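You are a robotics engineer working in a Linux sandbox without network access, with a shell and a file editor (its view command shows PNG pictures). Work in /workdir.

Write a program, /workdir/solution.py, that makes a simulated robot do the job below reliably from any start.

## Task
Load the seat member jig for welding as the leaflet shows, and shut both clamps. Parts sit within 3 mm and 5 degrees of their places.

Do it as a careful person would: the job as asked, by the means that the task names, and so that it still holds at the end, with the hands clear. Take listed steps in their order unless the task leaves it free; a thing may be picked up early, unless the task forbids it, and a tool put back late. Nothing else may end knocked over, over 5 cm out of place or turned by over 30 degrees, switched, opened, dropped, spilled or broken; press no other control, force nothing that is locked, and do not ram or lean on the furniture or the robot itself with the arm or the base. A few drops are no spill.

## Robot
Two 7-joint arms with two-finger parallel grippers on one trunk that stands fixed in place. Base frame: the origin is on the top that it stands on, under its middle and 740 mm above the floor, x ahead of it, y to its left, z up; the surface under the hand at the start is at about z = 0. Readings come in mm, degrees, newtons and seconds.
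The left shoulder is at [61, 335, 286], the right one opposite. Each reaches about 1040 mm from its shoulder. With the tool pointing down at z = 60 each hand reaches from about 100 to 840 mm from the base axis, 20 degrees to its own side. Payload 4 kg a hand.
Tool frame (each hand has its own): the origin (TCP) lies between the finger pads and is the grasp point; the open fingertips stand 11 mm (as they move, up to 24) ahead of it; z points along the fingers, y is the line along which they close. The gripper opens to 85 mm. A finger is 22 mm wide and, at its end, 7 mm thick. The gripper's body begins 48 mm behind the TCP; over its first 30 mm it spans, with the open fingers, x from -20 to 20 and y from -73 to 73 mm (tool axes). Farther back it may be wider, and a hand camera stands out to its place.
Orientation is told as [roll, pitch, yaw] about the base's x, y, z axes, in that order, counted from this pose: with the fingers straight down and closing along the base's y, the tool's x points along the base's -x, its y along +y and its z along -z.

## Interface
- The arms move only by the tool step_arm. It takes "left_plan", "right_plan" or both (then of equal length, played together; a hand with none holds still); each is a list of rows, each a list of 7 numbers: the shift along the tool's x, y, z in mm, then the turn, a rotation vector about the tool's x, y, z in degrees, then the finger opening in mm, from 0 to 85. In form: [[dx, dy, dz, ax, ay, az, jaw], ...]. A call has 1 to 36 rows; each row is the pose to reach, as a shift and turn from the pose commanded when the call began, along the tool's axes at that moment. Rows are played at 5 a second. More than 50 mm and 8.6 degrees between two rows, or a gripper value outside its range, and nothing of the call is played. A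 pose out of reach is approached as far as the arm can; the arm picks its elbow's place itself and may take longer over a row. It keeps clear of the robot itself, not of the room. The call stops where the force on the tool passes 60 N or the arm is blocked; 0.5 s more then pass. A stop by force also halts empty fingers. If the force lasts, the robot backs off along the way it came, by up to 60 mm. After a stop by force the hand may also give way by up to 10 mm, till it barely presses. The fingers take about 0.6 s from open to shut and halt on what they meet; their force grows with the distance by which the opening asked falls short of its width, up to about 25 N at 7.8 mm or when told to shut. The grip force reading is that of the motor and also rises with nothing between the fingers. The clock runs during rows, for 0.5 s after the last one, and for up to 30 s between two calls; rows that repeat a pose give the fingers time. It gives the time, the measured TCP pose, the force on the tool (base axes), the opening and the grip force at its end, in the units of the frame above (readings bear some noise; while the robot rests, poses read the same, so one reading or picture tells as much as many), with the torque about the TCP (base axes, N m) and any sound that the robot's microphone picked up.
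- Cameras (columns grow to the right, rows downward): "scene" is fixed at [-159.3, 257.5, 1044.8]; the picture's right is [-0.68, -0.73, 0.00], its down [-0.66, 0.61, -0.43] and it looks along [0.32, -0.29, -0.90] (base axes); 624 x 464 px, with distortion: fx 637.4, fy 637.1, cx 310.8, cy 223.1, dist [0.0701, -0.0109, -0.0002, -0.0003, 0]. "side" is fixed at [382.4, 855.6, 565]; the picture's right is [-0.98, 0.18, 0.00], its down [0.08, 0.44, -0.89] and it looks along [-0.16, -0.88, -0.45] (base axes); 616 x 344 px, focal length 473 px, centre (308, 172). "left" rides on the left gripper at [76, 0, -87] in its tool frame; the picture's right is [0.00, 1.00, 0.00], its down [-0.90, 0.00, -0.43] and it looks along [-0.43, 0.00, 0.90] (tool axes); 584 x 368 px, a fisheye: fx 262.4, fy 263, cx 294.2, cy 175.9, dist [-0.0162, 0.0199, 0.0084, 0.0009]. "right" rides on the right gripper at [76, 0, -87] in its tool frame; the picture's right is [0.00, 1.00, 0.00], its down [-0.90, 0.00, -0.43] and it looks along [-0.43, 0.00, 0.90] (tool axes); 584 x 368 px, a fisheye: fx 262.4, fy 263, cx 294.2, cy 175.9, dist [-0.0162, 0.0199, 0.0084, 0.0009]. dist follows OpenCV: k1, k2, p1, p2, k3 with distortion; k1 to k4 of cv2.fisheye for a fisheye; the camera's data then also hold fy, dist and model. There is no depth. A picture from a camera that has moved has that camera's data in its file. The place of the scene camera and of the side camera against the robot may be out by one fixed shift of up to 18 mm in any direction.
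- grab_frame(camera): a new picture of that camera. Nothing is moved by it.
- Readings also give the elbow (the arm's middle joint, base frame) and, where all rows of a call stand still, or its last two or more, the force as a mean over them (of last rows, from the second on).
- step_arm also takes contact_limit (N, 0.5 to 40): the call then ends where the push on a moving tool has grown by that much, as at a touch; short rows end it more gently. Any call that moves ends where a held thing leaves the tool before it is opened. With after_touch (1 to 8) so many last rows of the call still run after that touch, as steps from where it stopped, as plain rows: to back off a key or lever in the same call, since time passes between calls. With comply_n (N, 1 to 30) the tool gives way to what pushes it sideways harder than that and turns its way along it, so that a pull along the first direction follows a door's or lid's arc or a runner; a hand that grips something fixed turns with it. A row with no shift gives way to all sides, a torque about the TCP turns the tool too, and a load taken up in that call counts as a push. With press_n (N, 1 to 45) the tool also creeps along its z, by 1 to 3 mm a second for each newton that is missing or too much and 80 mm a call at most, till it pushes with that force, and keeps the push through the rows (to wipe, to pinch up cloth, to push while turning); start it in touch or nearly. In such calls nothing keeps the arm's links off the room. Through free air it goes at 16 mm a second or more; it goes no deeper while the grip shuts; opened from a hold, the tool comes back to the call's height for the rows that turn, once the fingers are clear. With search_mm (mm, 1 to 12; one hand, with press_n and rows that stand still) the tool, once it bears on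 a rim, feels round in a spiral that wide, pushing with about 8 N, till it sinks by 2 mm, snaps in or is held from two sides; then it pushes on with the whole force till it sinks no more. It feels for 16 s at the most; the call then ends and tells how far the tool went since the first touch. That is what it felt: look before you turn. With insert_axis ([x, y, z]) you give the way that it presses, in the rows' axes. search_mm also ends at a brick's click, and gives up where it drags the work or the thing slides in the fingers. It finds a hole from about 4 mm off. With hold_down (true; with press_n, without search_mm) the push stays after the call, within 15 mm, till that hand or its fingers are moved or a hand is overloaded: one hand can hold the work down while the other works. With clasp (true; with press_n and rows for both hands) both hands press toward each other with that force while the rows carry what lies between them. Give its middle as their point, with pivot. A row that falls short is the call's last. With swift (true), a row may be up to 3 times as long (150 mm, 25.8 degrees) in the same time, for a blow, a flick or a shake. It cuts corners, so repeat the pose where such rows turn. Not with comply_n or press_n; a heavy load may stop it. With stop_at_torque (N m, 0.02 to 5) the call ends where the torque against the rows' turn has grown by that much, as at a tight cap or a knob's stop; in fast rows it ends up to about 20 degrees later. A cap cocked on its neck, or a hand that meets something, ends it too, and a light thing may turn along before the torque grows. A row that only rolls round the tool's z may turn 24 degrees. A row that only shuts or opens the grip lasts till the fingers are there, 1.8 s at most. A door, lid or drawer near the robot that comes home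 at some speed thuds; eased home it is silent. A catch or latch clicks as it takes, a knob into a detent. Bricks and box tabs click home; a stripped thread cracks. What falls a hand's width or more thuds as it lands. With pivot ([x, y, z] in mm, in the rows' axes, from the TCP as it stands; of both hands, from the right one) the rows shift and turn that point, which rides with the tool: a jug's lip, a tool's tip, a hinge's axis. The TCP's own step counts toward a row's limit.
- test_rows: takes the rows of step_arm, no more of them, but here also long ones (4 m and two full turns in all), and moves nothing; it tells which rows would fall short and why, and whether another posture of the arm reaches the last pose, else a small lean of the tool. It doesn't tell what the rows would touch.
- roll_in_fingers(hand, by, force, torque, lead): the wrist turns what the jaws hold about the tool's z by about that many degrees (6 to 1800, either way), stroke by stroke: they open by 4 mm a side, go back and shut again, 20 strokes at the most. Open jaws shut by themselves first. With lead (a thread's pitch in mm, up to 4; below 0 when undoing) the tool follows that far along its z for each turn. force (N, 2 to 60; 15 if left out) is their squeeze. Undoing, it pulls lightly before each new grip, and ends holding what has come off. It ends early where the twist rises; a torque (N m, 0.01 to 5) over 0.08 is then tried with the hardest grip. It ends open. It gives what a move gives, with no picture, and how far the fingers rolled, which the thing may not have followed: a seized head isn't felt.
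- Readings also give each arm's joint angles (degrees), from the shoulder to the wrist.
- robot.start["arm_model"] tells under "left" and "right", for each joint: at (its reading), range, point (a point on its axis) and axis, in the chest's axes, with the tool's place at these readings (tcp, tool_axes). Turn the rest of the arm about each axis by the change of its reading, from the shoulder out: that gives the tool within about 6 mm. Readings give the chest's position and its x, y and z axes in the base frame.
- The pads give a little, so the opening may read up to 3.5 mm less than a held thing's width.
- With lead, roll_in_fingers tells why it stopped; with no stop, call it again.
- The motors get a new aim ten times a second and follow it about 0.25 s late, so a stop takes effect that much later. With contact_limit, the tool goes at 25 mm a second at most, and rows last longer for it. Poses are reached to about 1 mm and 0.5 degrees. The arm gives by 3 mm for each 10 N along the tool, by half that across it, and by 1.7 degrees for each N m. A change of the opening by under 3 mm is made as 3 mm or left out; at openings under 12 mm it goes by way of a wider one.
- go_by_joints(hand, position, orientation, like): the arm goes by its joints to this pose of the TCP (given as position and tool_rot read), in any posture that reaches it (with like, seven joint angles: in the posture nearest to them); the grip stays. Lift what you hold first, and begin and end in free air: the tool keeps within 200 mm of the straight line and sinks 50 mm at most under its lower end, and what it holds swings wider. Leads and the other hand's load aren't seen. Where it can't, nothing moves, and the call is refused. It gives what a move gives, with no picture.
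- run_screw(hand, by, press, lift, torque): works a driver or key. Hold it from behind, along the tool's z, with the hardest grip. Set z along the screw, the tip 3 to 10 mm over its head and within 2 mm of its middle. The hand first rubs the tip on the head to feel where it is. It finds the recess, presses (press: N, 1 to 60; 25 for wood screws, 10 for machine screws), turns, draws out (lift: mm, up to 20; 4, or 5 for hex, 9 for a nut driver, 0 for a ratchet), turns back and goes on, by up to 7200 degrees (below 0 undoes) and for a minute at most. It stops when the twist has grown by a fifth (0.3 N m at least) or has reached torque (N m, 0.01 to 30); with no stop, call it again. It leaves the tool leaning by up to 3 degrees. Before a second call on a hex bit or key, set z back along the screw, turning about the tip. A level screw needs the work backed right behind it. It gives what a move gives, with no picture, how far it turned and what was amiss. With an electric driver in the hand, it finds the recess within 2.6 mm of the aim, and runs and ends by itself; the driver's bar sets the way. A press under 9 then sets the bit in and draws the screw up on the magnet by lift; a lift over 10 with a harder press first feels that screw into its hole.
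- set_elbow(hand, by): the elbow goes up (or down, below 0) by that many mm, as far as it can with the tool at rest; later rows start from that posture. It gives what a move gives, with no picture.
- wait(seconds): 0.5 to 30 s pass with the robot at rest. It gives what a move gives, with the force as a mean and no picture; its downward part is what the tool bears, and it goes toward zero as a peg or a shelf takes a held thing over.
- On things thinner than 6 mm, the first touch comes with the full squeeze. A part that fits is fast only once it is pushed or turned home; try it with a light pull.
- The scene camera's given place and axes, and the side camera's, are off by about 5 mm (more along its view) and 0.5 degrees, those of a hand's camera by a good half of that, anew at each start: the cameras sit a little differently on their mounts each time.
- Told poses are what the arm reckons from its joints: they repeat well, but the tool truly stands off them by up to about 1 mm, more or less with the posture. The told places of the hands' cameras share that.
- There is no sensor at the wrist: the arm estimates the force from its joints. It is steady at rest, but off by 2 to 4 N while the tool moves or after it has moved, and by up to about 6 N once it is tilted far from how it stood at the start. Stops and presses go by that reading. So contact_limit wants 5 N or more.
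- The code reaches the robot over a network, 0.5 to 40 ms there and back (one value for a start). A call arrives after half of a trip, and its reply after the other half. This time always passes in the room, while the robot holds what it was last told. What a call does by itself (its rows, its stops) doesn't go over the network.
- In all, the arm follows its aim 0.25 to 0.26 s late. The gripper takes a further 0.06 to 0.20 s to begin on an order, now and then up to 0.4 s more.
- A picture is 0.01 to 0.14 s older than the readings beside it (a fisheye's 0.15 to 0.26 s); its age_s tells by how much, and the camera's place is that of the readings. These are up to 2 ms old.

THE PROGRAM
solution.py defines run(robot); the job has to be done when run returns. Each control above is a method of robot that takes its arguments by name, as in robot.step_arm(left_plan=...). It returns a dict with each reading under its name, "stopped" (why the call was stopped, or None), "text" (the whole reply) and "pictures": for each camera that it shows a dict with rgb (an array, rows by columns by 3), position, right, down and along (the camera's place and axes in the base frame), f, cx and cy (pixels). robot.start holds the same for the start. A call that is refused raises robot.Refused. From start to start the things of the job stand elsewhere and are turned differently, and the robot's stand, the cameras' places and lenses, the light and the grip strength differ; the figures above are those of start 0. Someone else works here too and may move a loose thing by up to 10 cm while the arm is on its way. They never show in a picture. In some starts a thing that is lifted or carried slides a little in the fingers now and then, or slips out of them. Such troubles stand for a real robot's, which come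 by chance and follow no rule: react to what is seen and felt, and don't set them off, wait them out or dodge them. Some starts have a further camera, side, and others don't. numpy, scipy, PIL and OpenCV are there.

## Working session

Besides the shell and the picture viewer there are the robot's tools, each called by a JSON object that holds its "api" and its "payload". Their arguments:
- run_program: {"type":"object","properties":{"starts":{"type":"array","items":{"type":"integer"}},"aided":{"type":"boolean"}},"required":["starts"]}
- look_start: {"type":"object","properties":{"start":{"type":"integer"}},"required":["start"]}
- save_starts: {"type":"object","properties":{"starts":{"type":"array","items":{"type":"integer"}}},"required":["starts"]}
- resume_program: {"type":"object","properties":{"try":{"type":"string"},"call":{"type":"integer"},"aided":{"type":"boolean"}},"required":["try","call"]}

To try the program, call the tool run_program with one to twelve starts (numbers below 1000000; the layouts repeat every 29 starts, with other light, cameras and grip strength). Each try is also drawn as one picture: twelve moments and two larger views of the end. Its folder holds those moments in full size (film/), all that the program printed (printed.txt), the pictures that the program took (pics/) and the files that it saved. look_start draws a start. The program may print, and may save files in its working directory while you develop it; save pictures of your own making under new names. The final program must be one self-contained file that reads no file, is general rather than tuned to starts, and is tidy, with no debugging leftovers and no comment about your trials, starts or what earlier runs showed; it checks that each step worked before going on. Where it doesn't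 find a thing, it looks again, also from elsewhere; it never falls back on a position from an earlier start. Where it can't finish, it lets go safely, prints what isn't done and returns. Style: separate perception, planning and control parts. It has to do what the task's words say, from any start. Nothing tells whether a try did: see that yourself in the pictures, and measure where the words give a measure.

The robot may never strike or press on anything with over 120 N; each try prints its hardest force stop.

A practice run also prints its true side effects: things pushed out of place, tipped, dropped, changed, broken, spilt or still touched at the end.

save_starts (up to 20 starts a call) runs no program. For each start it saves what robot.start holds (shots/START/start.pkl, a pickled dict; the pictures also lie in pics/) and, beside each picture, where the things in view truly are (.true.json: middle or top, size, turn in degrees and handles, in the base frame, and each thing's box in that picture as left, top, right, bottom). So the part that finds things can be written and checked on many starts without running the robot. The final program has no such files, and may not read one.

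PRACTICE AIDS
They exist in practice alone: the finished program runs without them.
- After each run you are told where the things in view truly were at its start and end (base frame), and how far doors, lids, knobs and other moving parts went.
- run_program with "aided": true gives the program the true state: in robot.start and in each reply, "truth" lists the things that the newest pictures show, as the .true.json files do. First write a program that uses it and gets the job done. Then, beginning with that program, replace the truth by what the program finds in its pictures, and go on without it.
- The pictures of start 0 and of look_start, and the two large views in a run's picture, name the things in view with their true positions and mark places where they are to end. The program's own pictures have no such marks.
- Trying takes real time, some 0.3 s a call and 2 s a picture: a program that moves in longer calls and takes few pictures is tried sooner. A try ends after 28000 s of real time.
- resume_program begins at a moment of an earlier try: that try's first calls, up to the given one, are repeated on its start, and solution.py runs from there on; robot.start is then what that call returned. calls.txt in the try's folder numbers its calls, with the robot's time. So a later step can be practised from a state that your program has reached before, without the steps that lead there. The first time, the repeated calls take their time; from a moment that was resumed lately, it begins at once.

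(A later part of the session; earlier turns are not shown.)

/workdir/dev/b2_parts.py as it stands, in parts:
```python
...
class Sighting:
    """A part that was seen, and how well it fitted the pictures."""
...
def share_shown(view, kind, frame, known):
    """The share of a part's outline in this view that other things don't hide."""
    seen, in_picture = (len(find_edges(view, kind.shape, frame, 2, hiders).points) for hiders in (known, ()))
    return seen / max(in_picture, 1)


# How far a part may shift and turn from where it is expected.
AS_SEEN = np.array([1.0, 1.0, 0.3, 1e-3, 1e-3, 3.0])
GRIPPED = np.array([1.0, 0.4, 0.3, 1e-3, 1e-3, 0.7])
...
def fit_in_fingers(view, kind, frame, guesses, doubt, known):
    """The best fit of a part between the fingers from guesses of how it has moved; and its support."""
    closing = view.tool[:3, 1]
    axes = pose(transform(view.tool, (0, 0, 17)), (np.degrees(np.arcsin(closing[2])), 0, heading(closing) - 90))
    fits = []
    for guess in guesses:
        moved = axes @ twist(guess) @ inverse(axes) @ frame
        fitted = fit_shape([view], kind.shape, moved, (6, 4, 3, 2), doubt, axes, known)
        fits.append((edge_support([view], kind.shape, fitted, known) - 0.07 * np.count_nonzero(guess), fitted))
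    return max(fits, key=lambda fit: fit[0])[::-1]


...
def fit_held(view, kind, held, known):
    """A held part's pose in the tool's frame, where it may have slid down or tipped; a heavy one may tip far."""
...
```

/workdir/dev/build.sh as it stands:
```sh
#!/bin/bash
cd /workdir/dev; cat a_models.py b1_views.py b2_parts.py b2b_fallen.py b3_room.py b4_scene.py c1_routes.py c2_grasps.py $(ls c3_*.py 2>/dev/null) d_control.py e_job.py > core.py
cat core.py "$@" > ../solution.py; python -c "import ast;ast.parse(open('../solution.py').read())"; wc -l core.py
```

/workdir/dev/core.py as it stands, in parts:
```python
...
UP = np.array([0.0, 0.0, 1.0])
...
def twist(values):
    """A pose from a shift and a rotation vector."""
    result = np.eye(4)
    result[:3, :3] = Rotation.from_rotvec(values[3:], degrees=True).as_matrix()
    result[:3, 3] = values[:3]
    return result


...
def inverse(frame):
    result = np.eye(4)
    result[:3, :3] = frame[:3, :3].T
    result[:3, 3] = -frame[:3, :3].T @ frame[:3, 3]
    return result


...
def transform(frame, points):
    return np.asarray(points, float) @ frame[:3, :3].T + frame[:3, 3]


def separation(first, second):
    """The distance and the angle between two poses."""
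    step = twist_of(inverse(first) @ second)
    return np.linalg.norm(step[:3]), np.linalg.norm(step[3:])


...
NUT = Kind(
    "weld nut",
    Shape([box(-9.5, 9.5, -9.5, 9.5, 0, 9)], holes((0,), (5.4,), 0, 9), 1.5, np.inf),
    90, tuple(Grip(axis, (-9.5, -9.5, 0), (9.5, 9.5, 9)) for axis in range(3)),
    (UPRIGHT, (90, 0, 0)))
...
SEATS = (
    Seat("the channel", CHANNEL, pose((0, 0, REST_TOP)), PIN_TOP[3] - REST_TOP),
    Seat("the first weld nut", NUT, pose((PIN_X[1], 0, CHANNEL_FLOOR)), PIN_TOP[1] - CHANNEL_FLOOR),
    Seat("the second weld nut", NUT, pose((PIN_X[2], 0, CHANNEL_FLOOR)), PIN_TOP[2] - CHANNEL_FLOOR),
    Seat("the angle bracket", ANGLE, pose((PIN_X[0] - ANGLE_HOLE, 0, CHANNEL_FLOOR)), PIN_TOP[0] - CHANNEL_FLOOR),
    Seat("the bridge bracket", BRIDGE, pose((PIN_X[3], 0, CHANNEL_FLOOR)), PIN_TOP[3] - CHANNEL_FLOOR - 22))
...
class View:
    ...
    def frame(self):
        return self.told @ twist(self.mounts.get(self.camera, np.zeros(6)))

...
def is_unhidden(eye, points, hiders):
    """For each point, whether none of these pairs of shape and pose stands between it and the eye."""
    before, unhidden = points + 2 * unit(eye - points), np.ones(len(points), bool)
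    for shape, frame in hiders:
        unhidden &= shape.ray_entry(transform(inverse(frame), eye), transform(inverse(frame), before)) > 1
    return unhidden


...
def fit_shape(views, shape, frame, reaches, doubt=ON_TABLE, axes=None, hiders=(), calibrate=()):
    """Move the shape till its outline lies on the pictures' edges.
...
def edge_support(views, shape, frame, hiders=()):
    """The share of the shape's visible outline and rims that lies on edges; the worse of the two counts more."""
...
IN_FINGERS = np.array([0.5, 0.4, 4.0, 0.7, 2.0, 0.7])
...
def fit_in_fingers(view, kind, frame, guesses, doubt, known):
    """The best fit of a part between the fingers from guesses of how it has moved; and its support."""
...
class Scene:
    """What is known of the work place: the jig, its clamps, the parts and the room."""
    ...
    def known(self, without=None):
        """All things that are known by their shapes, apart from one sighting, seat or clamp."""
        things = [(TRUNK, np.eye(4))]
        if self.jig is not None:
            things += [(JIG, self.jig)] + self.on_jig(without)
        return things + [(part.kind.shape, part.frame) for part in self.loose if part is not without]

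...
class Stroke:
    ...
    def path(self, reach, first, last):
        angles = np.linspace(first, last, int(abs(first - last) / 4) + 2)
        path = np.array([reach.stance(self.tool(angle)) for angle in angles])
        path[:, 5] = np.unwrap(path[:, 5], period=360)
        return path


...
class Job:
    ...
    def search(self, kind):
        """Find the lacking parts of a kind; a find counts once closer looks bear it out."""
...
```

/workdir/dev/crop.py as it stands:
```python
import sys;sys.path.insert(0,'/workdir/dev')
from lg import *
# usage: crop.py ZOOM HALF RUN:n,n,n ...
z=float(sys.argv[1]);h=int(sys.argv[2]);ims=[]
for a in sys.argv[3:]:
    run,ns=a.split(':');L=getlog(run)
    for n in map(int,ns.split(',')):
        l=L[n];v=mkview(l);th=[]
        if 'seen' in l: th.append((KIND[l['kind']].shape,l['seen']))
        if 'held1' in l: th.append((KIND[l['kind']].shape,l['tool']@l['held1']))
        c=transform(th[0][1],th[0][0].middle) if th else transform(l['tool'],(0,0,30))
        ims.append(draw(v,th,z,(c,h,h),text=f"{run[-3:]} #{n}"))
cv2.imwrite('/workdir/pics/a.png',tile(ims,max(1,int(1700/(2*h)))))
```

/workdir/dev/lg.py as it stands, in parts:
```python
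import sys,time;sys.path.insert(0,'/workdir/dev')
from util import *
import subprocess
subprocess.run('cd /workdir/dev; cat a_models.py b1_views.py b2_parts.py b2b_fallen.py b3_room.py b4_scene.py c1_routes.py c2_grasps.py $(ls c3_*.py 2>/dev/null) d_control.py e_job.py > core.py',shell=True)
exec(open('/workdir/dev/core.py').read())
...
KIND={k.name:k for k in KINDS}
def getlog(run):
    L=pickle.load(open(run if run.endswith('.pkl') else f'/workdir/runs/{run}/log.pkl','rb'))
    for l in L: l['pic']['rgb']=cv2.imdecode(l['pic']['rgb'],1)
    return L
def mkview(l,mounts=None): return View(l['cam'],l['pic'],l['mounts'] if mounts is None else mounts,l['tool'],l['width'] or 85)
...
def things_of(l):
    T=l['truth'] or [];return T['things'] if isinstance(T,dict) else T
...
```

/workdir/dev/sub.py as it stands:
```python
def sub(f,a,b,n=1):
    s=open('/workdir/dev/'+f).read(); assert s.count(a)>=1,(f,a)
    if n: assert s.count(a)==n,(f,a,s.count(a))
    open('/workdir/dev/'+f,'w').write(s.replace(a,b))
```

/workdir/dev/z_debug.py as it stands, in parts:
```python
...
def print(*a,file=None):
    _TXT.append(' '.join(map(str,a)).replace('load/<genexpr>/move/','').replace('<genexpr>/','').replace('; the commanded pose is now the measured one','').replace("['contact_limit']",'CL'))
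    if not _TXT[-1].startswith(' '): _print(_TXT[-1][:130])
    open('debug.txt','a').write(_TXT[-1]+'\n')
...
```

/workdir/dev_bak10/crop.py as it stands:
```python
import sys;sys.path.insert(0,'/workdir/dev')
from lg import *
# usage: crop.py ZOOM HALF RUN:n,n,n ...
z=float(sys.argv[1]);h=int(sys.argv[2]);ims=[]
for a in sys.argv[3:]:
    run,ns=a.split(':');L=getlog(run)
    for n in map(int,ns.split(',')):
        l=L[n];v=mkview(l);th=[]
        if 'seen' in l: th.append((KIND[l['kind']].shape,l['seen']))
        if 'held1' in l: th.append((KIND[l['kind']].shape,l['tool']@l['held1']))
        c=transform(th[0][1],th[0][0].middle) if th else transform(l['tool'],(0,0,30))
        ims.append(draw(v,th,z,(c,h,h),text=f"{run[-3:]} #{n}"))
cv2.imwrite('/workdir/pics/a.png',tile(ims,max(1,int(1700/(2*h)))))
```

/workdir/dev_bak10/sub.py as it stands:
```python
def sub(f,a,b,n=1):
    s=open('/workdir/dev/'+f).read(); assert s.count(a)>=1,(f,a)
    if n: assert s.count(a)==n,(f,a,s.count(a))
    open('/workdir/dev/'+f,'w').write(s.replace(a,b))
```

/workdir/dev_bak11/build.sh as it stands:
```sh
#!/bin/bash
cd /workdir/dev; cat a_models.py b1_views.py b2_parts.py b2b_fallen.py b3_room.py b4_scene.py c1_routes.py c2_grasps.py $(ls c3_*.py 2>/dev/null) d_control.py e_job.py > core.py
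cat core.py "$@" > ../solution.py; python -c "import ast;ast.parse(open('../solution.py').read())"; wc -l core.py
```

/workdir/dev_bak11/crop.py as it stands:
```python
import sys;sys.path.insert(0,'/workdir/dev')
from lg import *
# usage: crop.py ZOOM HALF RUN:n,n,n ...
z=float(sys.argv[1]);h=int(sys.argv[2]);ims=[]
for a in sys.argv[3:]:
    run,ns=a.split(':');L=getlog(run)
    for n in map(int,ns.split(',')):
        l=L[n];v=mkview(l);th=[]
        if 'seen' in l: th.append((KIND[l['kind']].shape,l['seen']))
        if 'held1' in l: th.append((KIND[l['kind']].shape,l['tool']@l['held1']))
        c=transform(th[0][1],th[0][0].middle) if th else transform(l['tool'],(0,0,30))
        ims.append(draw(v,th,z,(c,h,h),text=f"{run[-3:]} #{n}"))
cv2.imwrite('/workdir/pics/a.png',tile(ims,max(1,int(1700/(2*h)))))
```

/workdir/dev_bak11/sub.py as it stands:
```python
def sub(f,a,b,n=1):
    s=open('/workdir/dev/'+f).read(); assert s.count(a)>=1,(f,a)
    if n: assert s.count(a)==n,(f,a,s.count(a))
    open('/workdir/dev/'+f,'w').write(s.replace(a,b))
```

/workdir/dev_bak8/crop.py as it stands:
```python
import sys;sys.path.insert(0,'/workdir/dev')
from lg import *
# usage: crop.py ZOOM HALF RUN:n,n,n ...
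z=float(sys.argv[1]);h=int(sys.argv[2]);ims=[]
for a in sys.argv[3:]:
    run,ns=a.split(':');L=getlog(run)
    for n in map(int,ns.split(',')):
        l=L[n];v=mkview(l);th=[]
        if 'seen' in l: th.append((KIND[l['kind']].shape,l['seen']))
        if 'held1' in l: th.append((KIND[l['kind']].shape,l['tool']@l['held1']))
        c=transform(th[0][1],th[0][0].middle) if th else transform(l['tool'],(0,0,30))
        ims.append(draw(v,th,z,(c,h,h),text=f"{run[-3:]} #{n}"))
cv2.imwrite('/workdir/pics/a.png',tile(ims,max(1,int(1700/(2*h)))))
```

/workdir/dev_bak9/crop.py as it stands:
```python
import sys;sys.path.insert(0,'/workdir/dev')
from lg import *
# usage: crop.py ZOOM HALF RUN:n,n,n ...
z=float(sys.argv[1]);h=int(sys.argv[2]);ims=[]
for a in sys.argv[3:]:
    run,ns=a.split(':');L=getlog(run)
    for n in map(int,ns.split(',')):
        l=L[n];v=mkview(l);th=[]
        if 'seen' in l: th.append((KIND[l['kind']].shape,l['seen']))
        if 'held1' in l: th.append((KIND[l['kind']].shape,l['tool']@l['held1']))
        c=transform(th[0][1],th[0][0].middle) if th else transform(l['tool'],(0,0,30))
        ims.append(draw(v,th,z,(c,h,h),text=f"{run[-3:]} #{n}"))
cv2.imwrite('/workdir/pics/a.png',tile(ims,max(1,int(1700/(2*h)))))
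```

```bash
cd /workdir; python - <<'E'
import sys; sys.path.insert(0,'/workdir/dev')
from sub import sub
sub('b2_parts.py','''    """The best fit of a part between the fingers from guesses of how it has moved; and its support."""
''','''    """The best fit of a part between the fingers from guesses of how it has moved; and its support.

    A fit loses for each way in which it has moved, and where it sinks out of sight behind known things.
    """
''')
sub('b2_parts.py','''    fits = []
    for guess in guesses:
        moved = axes @ twist(guess) @ inverse(axes) @ frame
        fitted = fit_shape([view], kind.shape, moved, (6, 4, 3, 2), doubt, axes, known)
        fits.append((edge_support([view], kind.shape, fitted, known) - 0.07 * np.count_nonzero(guess), fitted))
''','''    fits, shown = [], share_shown(view, kind, frame, known)
    for guess in guesses:
        moved = axes @ twist(guess) @ inverse(axes) @ frame
        fitted = fit_shape([view], kind.shape, moved, (6, 4, 3, 2), doubt, axes, known)
        sunk = max(0.0, shown - share_shown(view, kind, fitted, known) - 0.1)
        fits.append((edge_support([view], kind.shape, fitted, known) - 0.07 * np.count_nonzero(guess) - sunk, fitted))
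''')
E
cat > dev/t60.py <<'E'
import sys;sys.path.insert(0,'/workdir/dev')
from lg import *
import glob,os
runs=[os.path.basename(r) for p in sys.argv[1:] for r in sorted(glob.glob('/workdir/runs/'+p)) if os.path.exists(r+'/log.pkl')]
tot=0
for run in runs:
    L=getlog(run)
    for n,l in enumerate(L):
        if 'held1' not in l or 'seated' not in l: continue
        kind=KIND[l['kind']];v=mkview(l);sc=Scene();sc.jig=l['jig'];sc.clamps=l['clamps']
        sc.loose=[Sighting(KIND[k],f,1) for k,f in l['loose']];sc.seated={st:Sighting(st.kind,l['seated'][st.name],1) for st in SEATS if st.name in l['seated']}
        new=fit_held(v,kind,l['held0'],sc.known());tot+=1
        mid=lambda h:transform(l['tool']@h,kind.shape.middle)
        T=[np.array(t['centre']) for t in things_of(l) if kind.name in t['name']]
        err=lambda h:round(min(np.linalg.norm(t-mid(h)) for t in T),1) if T else None
        d=lambda a,b:(round(np.linalg.norm(mid(a)-mid(b)),1),round(separation(a,b)[1]))
        if d(new,l['held1'])[0]>1.5 or d(new,l['held1'])[1]>4 or (T and 3.5<err(new)<25 and err(l['held0'])<3):
            print(run,n,kind.name[:6],l['tag'][-22:],'old move',*d(l['held0'],l['held1']),'new move',*d(l['held0'],new),'err prior/old/new',err(l['held0']),err(l['held1']),err(new),flush=True)
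print(tot)
E
(OMP_NUM_THREADS=1 python dev/t60.py '032*' '029*' '027*' '030*' > /tmp/a.txt 2>&1 &  OMP_NUM_THREADS=1 python dev/t60.py '026*' '022*' '021*' > /tmp/b.txt 2>&1; wait); cat /tmp/a.txt /tmp/b.txt
```

```text
Traceback (most recent call last):
  File "/workdir/dev/t60.py", line 2, in <module>
    from lg import *
  File "/workdir/dev/lg.py", line 7, in <module>
    KIND={k.name:k for k in KINDS}
                            ^^^^^
NameError: name 'KINDS' is not defined
026_start101 55 weld n liver/lower/check_load old move 1.3 7 new move 0.6 1 err prior/old/new 0.2 1.5 0.7
026_start104 35 weld n liver/lower/check_load old move 3.5 16 new move 0.4 0 err prior/old/new 1.6 4.8 1.5
026_start104 58 angle  _dl/deliver/check_load old move 5.3 1 new move 5.3 1 err prior/old/new 0.9 4.5 4.5
026_start109 63 angle  liver/lower/check_load old move 7.0 2 new move 0.5 0 err prior/old/new 5.7 2.3 5.2
022_start207 28 weld n liver/lower/check_load old move 10.6 8 new move 0.1 0 err prior/old/new None None None
022_start207 30 weld n liver/lower/check_load old move 9.3 8 new move 2.9 8 err prior/old/new None None None
021_start107 29 weld n _dl/deliver/check_load old move 3.8 15 new move 3.8 15 err prior/old/new 2.5 6.1 6.1
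021_start108 32 weld n _dl/deliver/check_load old move 2.8 15 new move 2.8 15 err prior/old/new 1.4 3.7 3.7
302
```

```bash
cd /workdir; OMP_NUM_THREADS=1 python dev/t60.py '032*' '029*' '027*' '030*' 2>&1; grep -n "#6[0-5] \|t=.*lower" runs/026_start109/debug.txt | cut -c1-200 | tail -12; python dev/crop.py 3 200 026_start109:62,63,64 026_start104:57,58,59 021_start107:29 021_start108:32
```

```text
032_start315 20 weld n liver/lower/check_load old move 11.7 16 new move 0.2 1 err prior/old/new 1.3 11.2 1.3
032_start315 35 weld n liver/lower/check_load old move 10.6 16 new move 0.3 1 err prior/old/new 1.7 10.5 1.8
027_start108 38 weld n liver/lower/check_load old move 11.3 16 new move 0.4 1 err prior/old/new 1.9 12.7 1.6
027_start111 43 weld n liver/lower/check_load old move 3.6 16 new move 3.6 16 err prior/old/new 2.2 5.7 5.7
030_start304 33 angle  liver/lower/check_load old move 8.7 0 new move 2.4 2 err prior/old/new None None None
296
77:  #60 confirm angle bracket [-0.4 -0.4  0.  -0.   0.   0.1] 0.68
79:  #61 gripped angle bracket [ 0.4 -0.  -0.   0.  -0.  -0.1] true-est [ 0.9 -0.7  0.2] tilt 0 support 0.87
80:  #62 held angle bracket change [-0.  -0.3 -0.1  0.3  0.4 -0.4] support 0.69 true-est [-0.2  0.9  0.5] tilt 0
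81:  t=698 do/_dl/deliver/lower/line_to/_pl left CL [385.5 362.6 113.1] [  0.3  11.9 -45.3] F [-0.2  1.3 -0.4] w 3.2 
82:  t=701 do/_dl/deliver/lower/line_to/_pl left CL [386.2 362.7  89.8] [  0.3  11.9 -45.2] F [-0.7  0.3 -1.1] w 3.2 stopped in row 12 (left hand): the force on the tool changed by as much as was aske
83:  #63 held angle bracket change [-1.4 -0.   6.9  0.2 -1.5 -0.4] support 0.78 true-est [-1.   1.6  1.4] tilt 0
84:  #64 held angle bracket change [-0.   0.   0.2  0.1 -0.  -0.1] support 0.88 true-est [-1.   1.6  1.6] tilt 0
85:  #65 seated angle bracket 0.83 [-0.  -0.3 -0.  -0.1 -0.2  0.1] true-est [-0.2  1.   0.5] tilt 0
103:  t=847 do/_dl/deliver/lower/line_to/_pl left CL [486.1 463.9  90.1] [ -0.2   0.1 134.9] F [ 1.3 -0.7 -0.4] w 48.0 
104:  t=849 do/_dl/deliver/lower/line_to/_pl left CL [486.5 464.   81.6] [ -0.2   0.3 134.8] F [-0.2 -2.1  0.4] w 48.0 stopped in row 7 (left hand): the force on the tool changed by as much as was ask
106:  t=855 do/_dl/deliver/lower/rub/_pl left [] [486.5 463.9  80. ] [ -0.1  -0.2 134.6] F [ 0.3 -0.1 -2.6] w 48.0 
107:  t=857 do/_dl/deliver/lower/line_to/_pl left CL [486.1 464.1  68.5] [ -0.2  -0.3 134.6] F [-1.4 -0.6  4.5] w 48.0 
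```

View /workdir/pics/a.png

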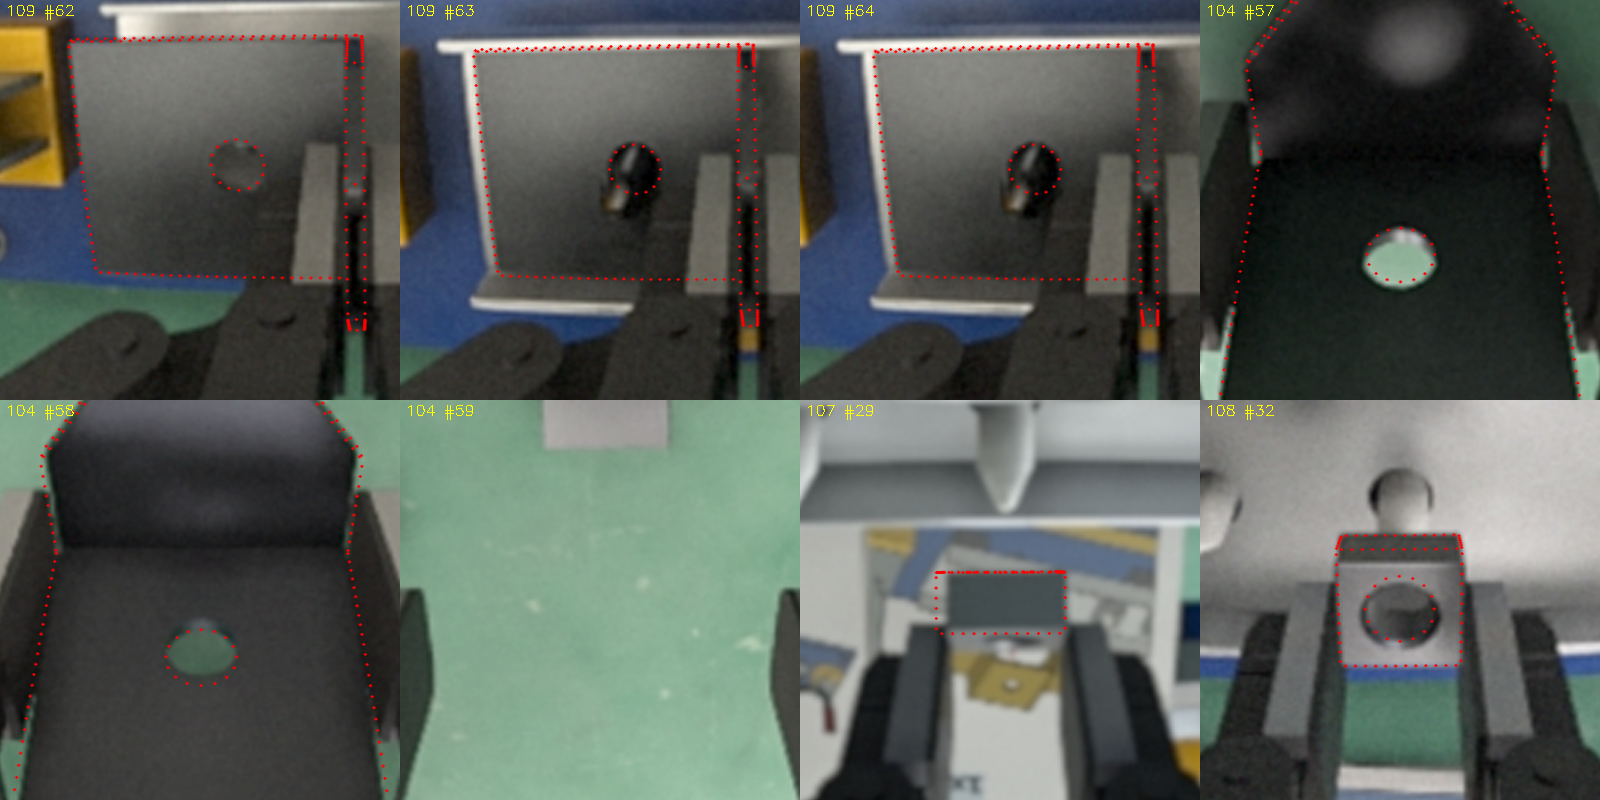

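```bash
cd /workdir; cat > dev/t61.py <<'E'
import sys;sys.path.insert(0,'/workdir/dev')
from lg import *
cases=[('026_start101',55),('026_start104',35),('026_start109',63),('022_start207',28),('022_start207',30),('032_start315',20),('032_start315',35),('027_start108',38),('027_start111',43),('030_start304',33),('021_start107',29),('021_start108',32),('026_start104',58)]
for run,n in cases:
    l=getlog(run)[n]
    kind=KIND[l['kind']];v=mkview(l);sc=Scene();sc.jig=l['jig'];sc.clamps=l['clamps']
    sc.loose=[Sighting(KIND[k],f,1) for k,f in l['loose']];sc.seated={st:Sighting(st.kind,l['seated'][st.name],1) for st in SEATS if st.name in l['seated']}
    K=sc.known();f0,f1=l['tool']@l['held0'],l['tool']@l['held1']
    stay,s0=fit_in_fingers(v,kind,f0,[(0,)*6],IN_FINGERS,K)
    bur=lambda f:round(1-is_unhidden(f[:3,3]+1e4*UP,transform(f,kind.shape.points)+1*UP,K).mean(),2)
    print(run,n,kind.name[:5],'stay support %.2f'%s0,'old support %.2f'%edge_support([v],kind.shape,f1,K),'shown %.2f -> %.2f'%(share_shown(v,kind,f0,K),share_shown(v,kind,f1,K)),'buried',bur(f0),bur(f1),'z',transform(inverse(sc.jig),f0[:3,3]).round(1),transform(inverse(sc.jig),f1[:3,3]).round(1))
E
python dev/t61.py; grep -n "#3[2-5] \|t=.*lower" runs/030_start304/debug.txt | cut -c1-160 | head
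```

```text
026_start101 55 weld  stay support 0.74 old support 0.85 shown 0.88 -> 0.60 buried 0.0 0.07 z [ 1.7  0.2 38.4] [ 1.7  1.6 37.4]
026_start104 35 weld  stay support 0.67 old support 0.75 shown 0.85 -> 0.52 buried 0.05 0.3 z [ 1.7  0.5 37.9] [ 1.7  4.1 35.4]
026_start109 63 angle stay support 0.73 old support 0.85 shown 0.95 -> 0.69 buried 0.14 0.21 z [-98.   -0.1  44.8] [-98.   -1.4  37.8]
022_start207 28 weld  stay support 0.66 old support 0.81 shown 0.85 -> 0.27 buried 0.07 0.71 z [ 1.8 -0.8 38.4] [ 1.8  0.6 27.9]
022_start207 30 weld  stay support 0.50 old support 0.72 shown 1.00 -> 0.60 buried 0.05 0.32 z [ 1.6 -3.6 44.6] [ 1.5 -5.4 35.5]
032_start315 20 weld  stay support 0.74 old support 0.88 shown 0.83 -> 0.23 buried 0.07 0.8 z [-35.1  -0.8  39. ] [-35.1   1.8  27.5]
032_start315 35 weld  stay support 0.76 old support 0.96 shown 0.54 -> 0.32 buried 0.07 0.74 z [-35.1   1.   38.5] [-35.   -2.7  28.2]
027_start108 38 weld  stay support 0.81 old support 0.98 shown 0.85 -> 0.20 buried 0.08 0.81 z [ 2.1  1.2 38. ] [ 2.1 -1.8 27. ]
027_start111 43 weld  stay support 0.79 old support 0.86 shown 0.39 -> 0.35 buried 0.08 0.21 z [-35.9   2.3  38.3] [-35.9   6.7  36.8]
030_start304 33 angle stay support 0.83 old support 0.91 shown 0.50 -> 0.15 buried 0.0 0.76 z [-98.3   0.2  39. ] [-98.3  -0.   30.3]
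021_start107 29 weld  stay support 0.59 old support 0.78 shown 1.00 -> 1.00 buried 0.0 0.0 z [-36.    0.2  70.4] [-36.1  -4.5  69.3]
021_start108 32 weld  stay support 0.66 old support 0.76 shown 1.00 -> 1.00 buried 0.0 0.0 z [-36.3   0.2  70.5] [-36.3   2.8  68.3]
026_start104 58 angle stay support 0.46 old support 0.66 shown 1.00 -> 1.00 buried 0.0 0.0 z [-152.7 -177.1   34.4] [-155.3 -176.3   39.4]
7:  t=147 do/deliver/lower/line_to/_pl left CL [285.5 -98.9 106.5] [ 0.1 -0.5 90.3] F [-1.1 -0.1 -3.5] w 58.0 
8:  t=151 do/deliver/lower/line_to/_pl left CL [285.6 -98.9  57.5] [ 0.1 -0.4 90. ] F [-0.8  2.4  4.8] w 58.0 
17:  t=204 do/deliver/lower/line_to/_pl right CL [284.3 -65.   88.3] [0.  0.5 0. ] F [0.3 0.7 1.6] w 18.8 
18:  t=207 do/deliver/lower/line_to/_pl right CL [284.8 -64.5  64.6] [ 0.   0.4 -0.1] F [-0.8  3.   6.5] w 18.8 
26:  t=235 do/deliver/lower/line_to/_pl right CL [ 285.7 -102.4   87.7] [0.  0.8 0. ] F [-0.3  0.7  0.4] w 18.8 
27:  t=238 do/deliver/lower/line_to/_pl right CL [ 285.2 -102.2   64.5] [0.1 0.6 0. ] F [-1.1  0.1  7. ] w 18.8 
34:  #32 held angle bracket change [-0.1  0.3 -0.4 -0.  -0.2  0.2] support 0.87 
35:  t=271 do/deliver/lower/line_to/_pl right CL [281.9 -29.5 121.8] [  0.1 -11.5  -0.1] F [-0.2  0.2 -0.9] w 3.2 
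36:  t=274 do/deliver/lower/line_to/_pl right CL [281.6 -29.7  92.8] [  0.1 -11.8  -0.1] F [-1.9  0.5  5.6] w 3.2 
37:  #33 held angle bracket change [ 1.8 -0.   8.5  0.   0.2 -0.1] support 0.84 
```

```bash
cd /workdir; python - <<'E'
import sys; sys.path.insert(0,'/workdir/dev')
from sub import sub
sub('b2_parts.py','''    A fit loses for each way in which it has moved, and where it sinks out of sight behind known things.
''','''    A fit loses for each way in which it has moved, and where it has sunk through a known thing.
''')
sub('b2_parts.py','''    fits, shown = [], share_shown(view, kind, frame, known)
''','''    fits, covered = [], share_covered(kind, frame, known)
''')
sub('b2_parts.py','''        sunk = max(0.0, shown - share_shown(view, kind, fitted, known) - 0.1)
''','''        sunk = max(0.0, share_covered(kind, fitted, known) - covered - 0.05)
''')
sub('b2_parts.py','''# How far a part may shift and turn from where it is expected.
''','''def share_covered(kind, frame, known):
    """The share of a part's edges that lie under other things."""
    points = transform(frame, kind.shape.points[::3]) + UP
    return 1 - is_unhidden(frame[:3, 3] + 1e4 * UP, points, known).mean()


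# How far a part may shift and turn from where it is expected.
''')
E
grep -h "held weld nut" runs/02[0-9]*/debug.txt runs/03*/debug.txt | python -c "
import sys,re
rows=[]
for l in sys.stdin:
    m=re.search(r'change \[(.*?)\] support (\S+)(?: true-est \[(.*?)\] tilt (\S+))?',l)
    c=list(map(float,m[1].split()))
    if abs(c[4])>5: print(l.strip()[:170])
    rows.append(c)
print(len(rows))
"
```

```text
#50 held weld nut change [-4.8  0.1  0.7  0.  16.  -0.1] support 0.71 true-est [ 0.2 -1.1  0.5] tilt 0
#58 held weld nut change [ 2.4  0.  -0.5 -0.  -7.8 -0. ] support 0.75 true-est [-0.1  0.7 -0.3] tilt 0
#82 held weld nut change [-2.7  0.  -1.1 -0.   8.9  0. ] support 0.65 true-est [ 0.7 -0.1 -0.8] tilt 13
#86 held weld nut change [-1.6 -0.   1.8 -0.   6.7  0. ] support 0.73 true-est [ 0.3 -0.2 -1.1] tilt 6
#38 held weld nut change [-10.7  -0.1   7.1   0.2  13.1   0.1] support 0.66 true-est [-3.2 -2.7 11.2] tilt 93
#56 held weld nut change [  8.3   0.   13.4   0.  -41.8  -0. ] support 0.56 true-est [3.  4.7 7.3] tilt 0
#57 held weld nut change [  6.2  -0.    4.2   0.  -21.2   0. ] support 0.49 true-est [5.5 6.7 6.7] tilt 0
#90 held weld nut change [-3.9 -0.   9.   0.  -6.9 -0. ] support 0.58 true-est [4.1 4.4 8.7] tilt 180
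#38 held weld nut change [-11.7  -0.    2.1  -0.   42.7  -0. ] support 0.62 true-est [ 0.4 -1.9 -5.4] tilt 1
#40 held weld nut change [-1.4  0.   3.4  0.  14.  -0. ] support 0.67 true-est [ 5.7 -0.  -1. ] tilt 43
#29 held weld nut change [-2.8  0.   2.   0.  15.   0. ] support 0.71 true-est [-4.6  3.2  2.3] tilt 1
#30 held weld nut change [ 1.6 -0.1  0.  -0.  -5.8 -0.1] support 0.65 true-est [-2.6  1.5  2.9] tilt 15
#32 held weld nut change [-7.8 -0.  -3.1  0.   6.1 -0.1] support 0.66 true-est [-4.1  3.6  2.5] tilt 13
#35 held weld nut change [-3.4  0.  -2.3 -0.  -5.9  0.1] support 0.62 true-est [-2.4  1.8  2.1] tilt 8
#36 held weld nut change [ 2.2 -0.   3.  -0.   7.3  0.1] support 0.67 true-est [-3.9  2.5  7. ] tilt 1
#37 held weld nut change [-2.5  0.  -2.6  0.1 -7.1 -0.1] support 0.72 true-est [-2.2  1.4  1.5] tilt 2
#32 held weld nut change [  4.6  -0.    1.4   0.  -15.5  -0. ] support 0.69 true-est [-2.7 -0.4  2.4] tilt 0
#33 held weld nut change [-2.3  0.  -1.2 -0.   8.2  0. ] support 0.66 true-est [-0.7 -0.2  0.8] tilt 15
#28 held weld nut change [-2.3 -0.  10.5  0.   8.1 -0. ] support 0.67
#29 held weld nut change [  4.5   0.   -4.4  -0.  -15.5  -0. ] support 0.51
#30 held weld nut change [ 1.3 -0.  10.   0.  -7.8  0. ] support 0.58
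#43 held weld nut change [-0.9  0.   1.7  0.   7.8 -0. ] support 0.79 true-est [-1.5 -0.6  1.8] tilt 1
#44 held weld nut change [ 1.1  0.  -1.2  0.  -7.9 -0. ] support 0.71 true-est [-3.7 -0.8  0.7] tilt 0
#55 held weld nut change [ 2.2  0.   1.2 -0.  -7.5 -0. ] support 0.78 true-est [-1.  -0.1  1.1] tilt 0
#35 held weld nut change [  4.6   0.    3.8  -0.  -15.6   0. ] support 0.68 true-est [ 3.1 -1.7  3.3] tilt 0
#37 held weld nut change [-2.4  0.1 -2.  -0.   8.1  0. ] support 0.65 true-est [ 1.7 -0.5  1.8] tilt 0
#27 held weld nut change [ 2.1  0.   0.5 -0.  -7.2  0. ] support 0.74 true-est [-1.2  0.3  0.6] tilt 1
#95 held weld nut change [ 5.   0.2 -3.6  0.1 -8.1 -0.2] support 0.4 true-est [ 6.6  3.8 -4.1] tilt 1
#37 held weld nut change [ 2.1  0.1  1.3 -0.  -7.3  0. ] support 0.73 true-est [-1.2 -0.5  1.3] tilt 180
#38 held weld nut change [-5.9 -0.  11.9 -0.  16.2  0. ] support 0.84 true-est [ 0.5 -0.1 12.7] tilt 173
#39 held weld nut change [  5.5   0.1  -5.4  -0.  -16.1  -0. ] support 0.59 true-est [-3.7 -0.6  6.3] tilt 173
#43 held weld nut change [  5.4  -0.    1.7  -0.  -15.7   0. ] support 0.79 true-est [-4.8 -1.   2.8] tilt 1
#44 held weld nut change [-5.3  0.1 -0.5 -0.  15.3  0.1] support 0.76 true-est [-2.1 -0.6  0.4] tilt 1
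#42 held weld nut change [-3.9  0.1  0.5  0.1 13.5 -0.1] support 0.77
#51 held weld nut change [ 2.1  0.1  0.3  0.  -7.4 -0. ] support 0.72
#20 held weld nut change [-4.5 -0.  12.5  0.  16.1 -0. ] support 0.74 true-est [ 0.4  0.  11.2] tilt 0
#21 held weld nut change [  4.6  -0.   -6.6   0.  -16.    0. ] support 0.62 true-est [-2.7  2.6  4.4] tilt 1
#35 held weld nut change [-0.  -0.  11.   0.  16.1 -0. ] support 0.82 true-est [-0.1  1.4 10.4] tilt 0
#36 held weld nut change [-3.9  0.1  2.9 -0.1 16.5  0.1] support 0.58 true-est [-4.3  5.5 11. ] tilt 1
336
```

```bash
cd /workdir; cat > dev/t62.py <<'E'
import sys;sys.path.insert(0,'/workdir/dev')
from lg import *
import glob,os
runs=[os.path.basename(r) for p in sys.argv[1:] for r in sorted(glob.glob('/workdir/runs/'+p)) if os.path.exists(r+'/log.pkl')]
tot=0
for run in runs:
    L=getlog(run)
    for n,l in enumerate(L):
        if 'held1' not in l or l['kind']!='weld nut' or not things_of(l): continue
        kind=NUT;v=mkview(l);sc=Scene();sc.jig=l['jig'];sc.clamps=l.get('clamps') or sc.clamps
        sc.loose=[Sighting(KIND[k],f,1) for k,f in l.get('loose') or []];S=l.get('seated') or {'the channel':sc.jig@SEATS[0].place}
        sc.seated={st:Sighting(st.kind,S[st.name],1) for st in SEATS if st.name in S}
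        f0=l['tool']@l['held0'];mid=lambda f:transform(f,kind.shape.middle)
        T=[t for t in things_of(l) if kind.name in t['name']]
        if not T: continue
        t=min(T,key=lambda t:np.linalg.norm(t['centre']-mid(f0)));err=lambda f:round(np.linalg.norm(t['centre']-mid(f)),1)
        if err(f0)>7: continue
        tilt=lambda f:round(np.degrees(np.arccos(np.clip(f[2,2],-1,1))));tot+=1
        G=lambda tips:[(0,0,-d,0,tip,0) for d in (0,4,8,-4) for tip in tips]
        a,sa=fit_in_fingers(v,kind,f0,G((0,)),IN_FINGERS,sc.known());b,sb=fit_in_fingers(v,kind,f0,G((-16,-8,8,16)),IN_FINGERS,sc.known())
        if sb>sa or err(a)>3.2: print(run,n,l['tag'][-16:-11],'margin %.2f'%(sb-sa),'sa %.2f'%sa,'tilt true',t.get('tilt'),'prior',tilt(f0),'notip',tilt(a),'tip',tilt(b),'err',err(f0),err(a),err(b),flush=True)
print(tot)
E
OMP_NUM_THREADS=1 python dev/t62.py '017*' '020*' '021*' '026*' '027*' '029*' '032*'
```

```text
020_start0 50 liver margin 0.08 sa 0.63 tilt true 0 prior 0 notip 1 tip 16 err 2.0 4.8 1.2
020_start0 58 liver margin 0.05 sa 0.69 tilt true 0 prior 0 notip 1 tip 8 err 1.1 1.0 0.8
020_start102 82 lower margin 0.10 sa 0.55 tilt true 13 prior 1 notip 2 tip 10 err 1.7 1.4 1.1
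020_start102 86 liver margin 0.02 sa 0.68 tilt true 6 prior 0 notip 1 tip 7 err 2.4 1.7 1.2
020_start105 38 liver margin 0.03 sa 0.63 tilt true 93 prior 90 notip 90 tip 90 err 4.3 5.4 12.0
020_start107 93 lower margin -0.27 sa 0.81 tilt true 174 prior 1 notip 1 tip 7 err 3.9 4.1 3.6
020_start108 39 _down margin -0.02 sa 0.70 tilt true 1 prior 43 notip 44 tip 57 err 5.7 5.7 1.6
020_start108 40 liver margin 0.06 sa 0.61 tilt true 43 prior 0 notip 0 tip 14 err 6.3 6.0 5.8
020_start108 41 _down margin -0.33 sa 0.85 tilt true 43 prior 14 notip 13 tip 6 err 5.8 5.7 5.5
020_start108 42 _down margin -0.35 sa 0.88 tilt true 43 prior 13 notip 12 tip 4 err 5.7 5.6 5.1
020_start108 43 _down margin -0.36 sa 0.88 tilt true 43 prior 12 notip 12 tip 4 err 5.6 5.6 5.1
020_start108 44 _down margin -0.30 sa 0.83 tilt true 43 prior 12 notip 12 tip 4 err 5.6 5.6 5.1
020_start108 45 _down margin -0.32 sa 0.86 tilt true 43 prior 12 notip 12 tip 4 err 5.6 5.6 5.1
020_start108 46 _down margin -0.36 sa 0.86 tilt true 43 prior 12 notip 12 tip 4 err 5.6 5.6 5.3
021_start107 29 liver margin 0.12 sa 0.59 tilt true 1 prior 0 notip 1 tip 15 err 2.5 2.3 6.1
021_start107 30 lower margin 0.00 sa 0.65 tilt true 15 prior 0 notip 0 tip 6 err 5.5 5.6 4.2
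021_start107 31 lower margin 0.14 sa 0.38 tilt true 13 prior 5 notip 5 tip 21 err 4.8 10.7 8.6
021_start107 33 lower margin -0.07 sa 0.74 tilt true 14 prior 0 notip 0 tip 6 err 6.0 6.1 4.6
021_start107 34 lower margin 0.18 sa 0.32 tilt true 8 prior 1 notip 1 tip 15 err 6.0 8.9 5.0
021_start107 36 lower margin 0.09 sa 0.25 tilt true 1 prior 0 notip 0 tip 16 err 3.6 6.8 5.0
021_start108 32 liver margin 0.04 sa 0.66 tilt true 0 prior 0 notip 0 tip 15 err 1.4 1.5 3.7
021_start108 33 lower margin 0.05 sa 0.61 tilt true 15 prior 0 notip 0 tip 8 err 3.4 2.7 1.1
021_start110 41 lower margin -0.23 sa 0.60 tilt true 1 prior 0 notip 0 tip 8 err 3.1 4.1 2.6
026_start101 55 lower margin 0.03 sa 0.74 tilt true 0 prior 0 notip 1 tip 7 err 0.2 0.7 1.5
026_start104 36 liver margin -0.00 sa 0.64 tilt true 0 prior 15 notip 15 tip 7 err 5.3 5.0 2.6
026_start104 37 _down margin 0.01 sa 0.63 tilt true 0 prior 15 notip 14 tip 7 err 4.9 4.8 2.5
026_start106 27 liver margin 0.01 sa 0.73 tilt true 1 prior 0 notip 1 tip 8 err 0.7 0.7 1.3
027_start107 115 liver margin -0.15 sa 0.79 tilt true 0 prior 0 notip 1 tip 7 err 2.7 3.3 2.3
027_start108 37 liver margin 0.00 sa 0.72 tilt true 180 prior 0 notip 1 tip 7 err 0.8 1.1 1.8
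027_start108 44 _down margin -0.11 sa 0.71 tilt true 174 prior 0 notip 1 tip 7 err 6.5 7.4 6.1
027_start111 44 liver margin 0.22 sa 0.54 tilt true 1 prior 15 notip 15 tip 0 err 6.0 5.6 2.2
032_start315 22 lower margin -0.13 sa 0.70 tilt true 1 prior 1 notip 1 tip 7 err 5.5 5.5 5.3
032_start315 23 liver margin -0.07 sa 0.73 tilt true 1 prior 0 notip 0 tip 7 err 5.3 5.2 7.0
032_start315 24 lower margin -0.24 sa 0.80 tilt true 1 prior 0 notip 1 tip 8 err 5.6 5.6 7.2
032_start315 25 _down margin -0.08 sa 0.75 tilt true 1 prior 0 notip 0 tip 7 err 5.5 5.5 7.3
032_start315 26 liver margin -0.11 sa 0.79 tilt true 1 prior 0 notip 0 tip 7 err 5.6 5.8 7.4
204
```

```bash
cd /workdir; (OMP_NUM_THREADS=1 python dev/t60.py '032*' '029*' '027*' '030*' > /tmp/a.txt 2>&1 & sleep 8;  OMP_NUM_THREADS=1 python dev/t60.py '026*' '022*' '021*' > /tmp/b.txt 2>&1; wait); cat /tmp/a.txt /tmp/b.txt | cut -c1-130; cat dev/z_inject.py
```

```text
032_start315 20 weld n liver/lower/check_load old move 11.7 16 new move 0.2 1 err prior/old/new 1.3 11.2 1.3
032_start315 35 weld n liver/lower/check_load old move 10.6 16 new move 0.3 1 err prior/old/new 1.7 10.5 1.8
027_start105 53 angle  liver/lower/check_load old move 2.4 1 new move 0.7 1 err prior/old/new 0.6 2.4 0.9
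027_start105 85 bridge liver/lower/check_load old move 6.0 1 new move 3.0 1 err prior/old/new 4.0 2.2 1.1
027_start108 38 weld n liver/lower/check_load old move 11.3 16 new move 0.4 1 err prior/old/new 1.9 12.7 1.6
027_start111 43 weld n liver/lower/check_load old move 3.6 16 new move 0.1 0 err prior/old/new 2.2 5.7 2.3
030_start304 33 angle  liver/lower/check_load old move 8.7 0 new move 0.8 1 err prior/old/new None None None
030_start304 35 angle  liver/lower/check_load old move 1.8 2 new move 0.8 0 err prior/old/new None None None
296
026_start104 35 weld n liver/lower/check_load old move 3.5 16 new move 0.4 0 err prior/old/new 1.6 4.8 1.5
026_start104 58 angle  _dl/deliver/check_load old move 5.3 1 new move 5.3 1 err prior/old/new 0.9 4.5 4.5
022_start206 30 angle  liver/lower/check_load old move 8.2 8 new move 3.6 1 err prior/old/new None None None
022_start207 28 weld n liver/lower/check_load old move 10.6 8 new move 0.1 0 err prior/old/new None None None
022_start207 30 weld n liver/lower/check_load old move 9.3 8 new move 3.5 16 err prior/old/new None None None
022_start208 32 angle  liver/lower/check_load old move 0.8 1 new move 3.7 1 err prior/old/new None None None
021_start107 29 weld n _dl/deliver/check_load old move 3.8 15 new move 3.8 15 err prior/old/new 2.5 6.1 6.1
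021_start107 31 weld n liver/lower/check_load old move 6.4 0 new move 6.4 16 err prior/old/new 4.8 10.7 8.6
021_start107 34 weld n liver/lower/check_load old move 4.5 0 new move 5.0 16 err prior/old/new 6.0 8.9 5.0
021_start107 36 weld n liver/lower/check_load old move 5.2 7 new move 0.0 0 err prior/old/new 3.6 8.4 3.6
021_start108 32 weld n _dl/deliver/check_load old move 2.8 15 new move 2.8 15 err prior/old/new 1.4 3.7 3.7
302


# ---- practice only: let go of a part near the jig, to exercise the recovery
_odl=Job.deliver;_INJ={}
def _dl(self,goal,entry):
    arm=self.arm;kind=arm.load.kind
    if 'rng' not in _INJ:
        st=self.body.robot.start;_INJ['rng']=rng=np.random.default_rng(int(abs(st['left_position'][0]*1000+st['right_position'][1]*77)))
        _INJ['which']=set(rng.choice(5,2,replace=False,p=[.1,.25,.15,.25,.25]).tolist())
    rng=_INJ['rng'];k=len(self.scene.seated)
    if entry and k in _INJ['which']:
        _INJ['which'].discard(k)
        above=shifted(goal,(entry+arm.load.margin+2)*UP)@inverse(arm.load.held)
        route=next(routes(arm.reach,self.scene.space(),arm.stance,arm.reach.stance(above),arm.load.width,arm.load),None)
        if route is not None:
            fine=subdivide(route,4,2);d=np.linalg.norm(fine[:,:2]-fine[-1,:2],axis=1);want=rng.uniform(8,85)
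            n=max(1,int(np.argmax(d<want)))
            if not arm.follow(fine[:n+1:4] if n>8 else fine[:n+1],25):
                arm.set_jaws(arm.load.width+22);arm.line_to(shifted(arm.aim,30*UP),20);arm.set_jaws(0)
                raise Setback(f'INJECTED drop of {kind.name} at {transform(inverse(self.scene.jig),arm.aim[:3,3]).round()}')
    return _odl(self,goal,entry)
Job.deliver=_dl
```

```bash
cd /workdir; dev/build.sh z_debug.py z_inject.py; rm -rf dev_bak12; cp -r dev dev_bak12
```

```text
2541 core.py
```

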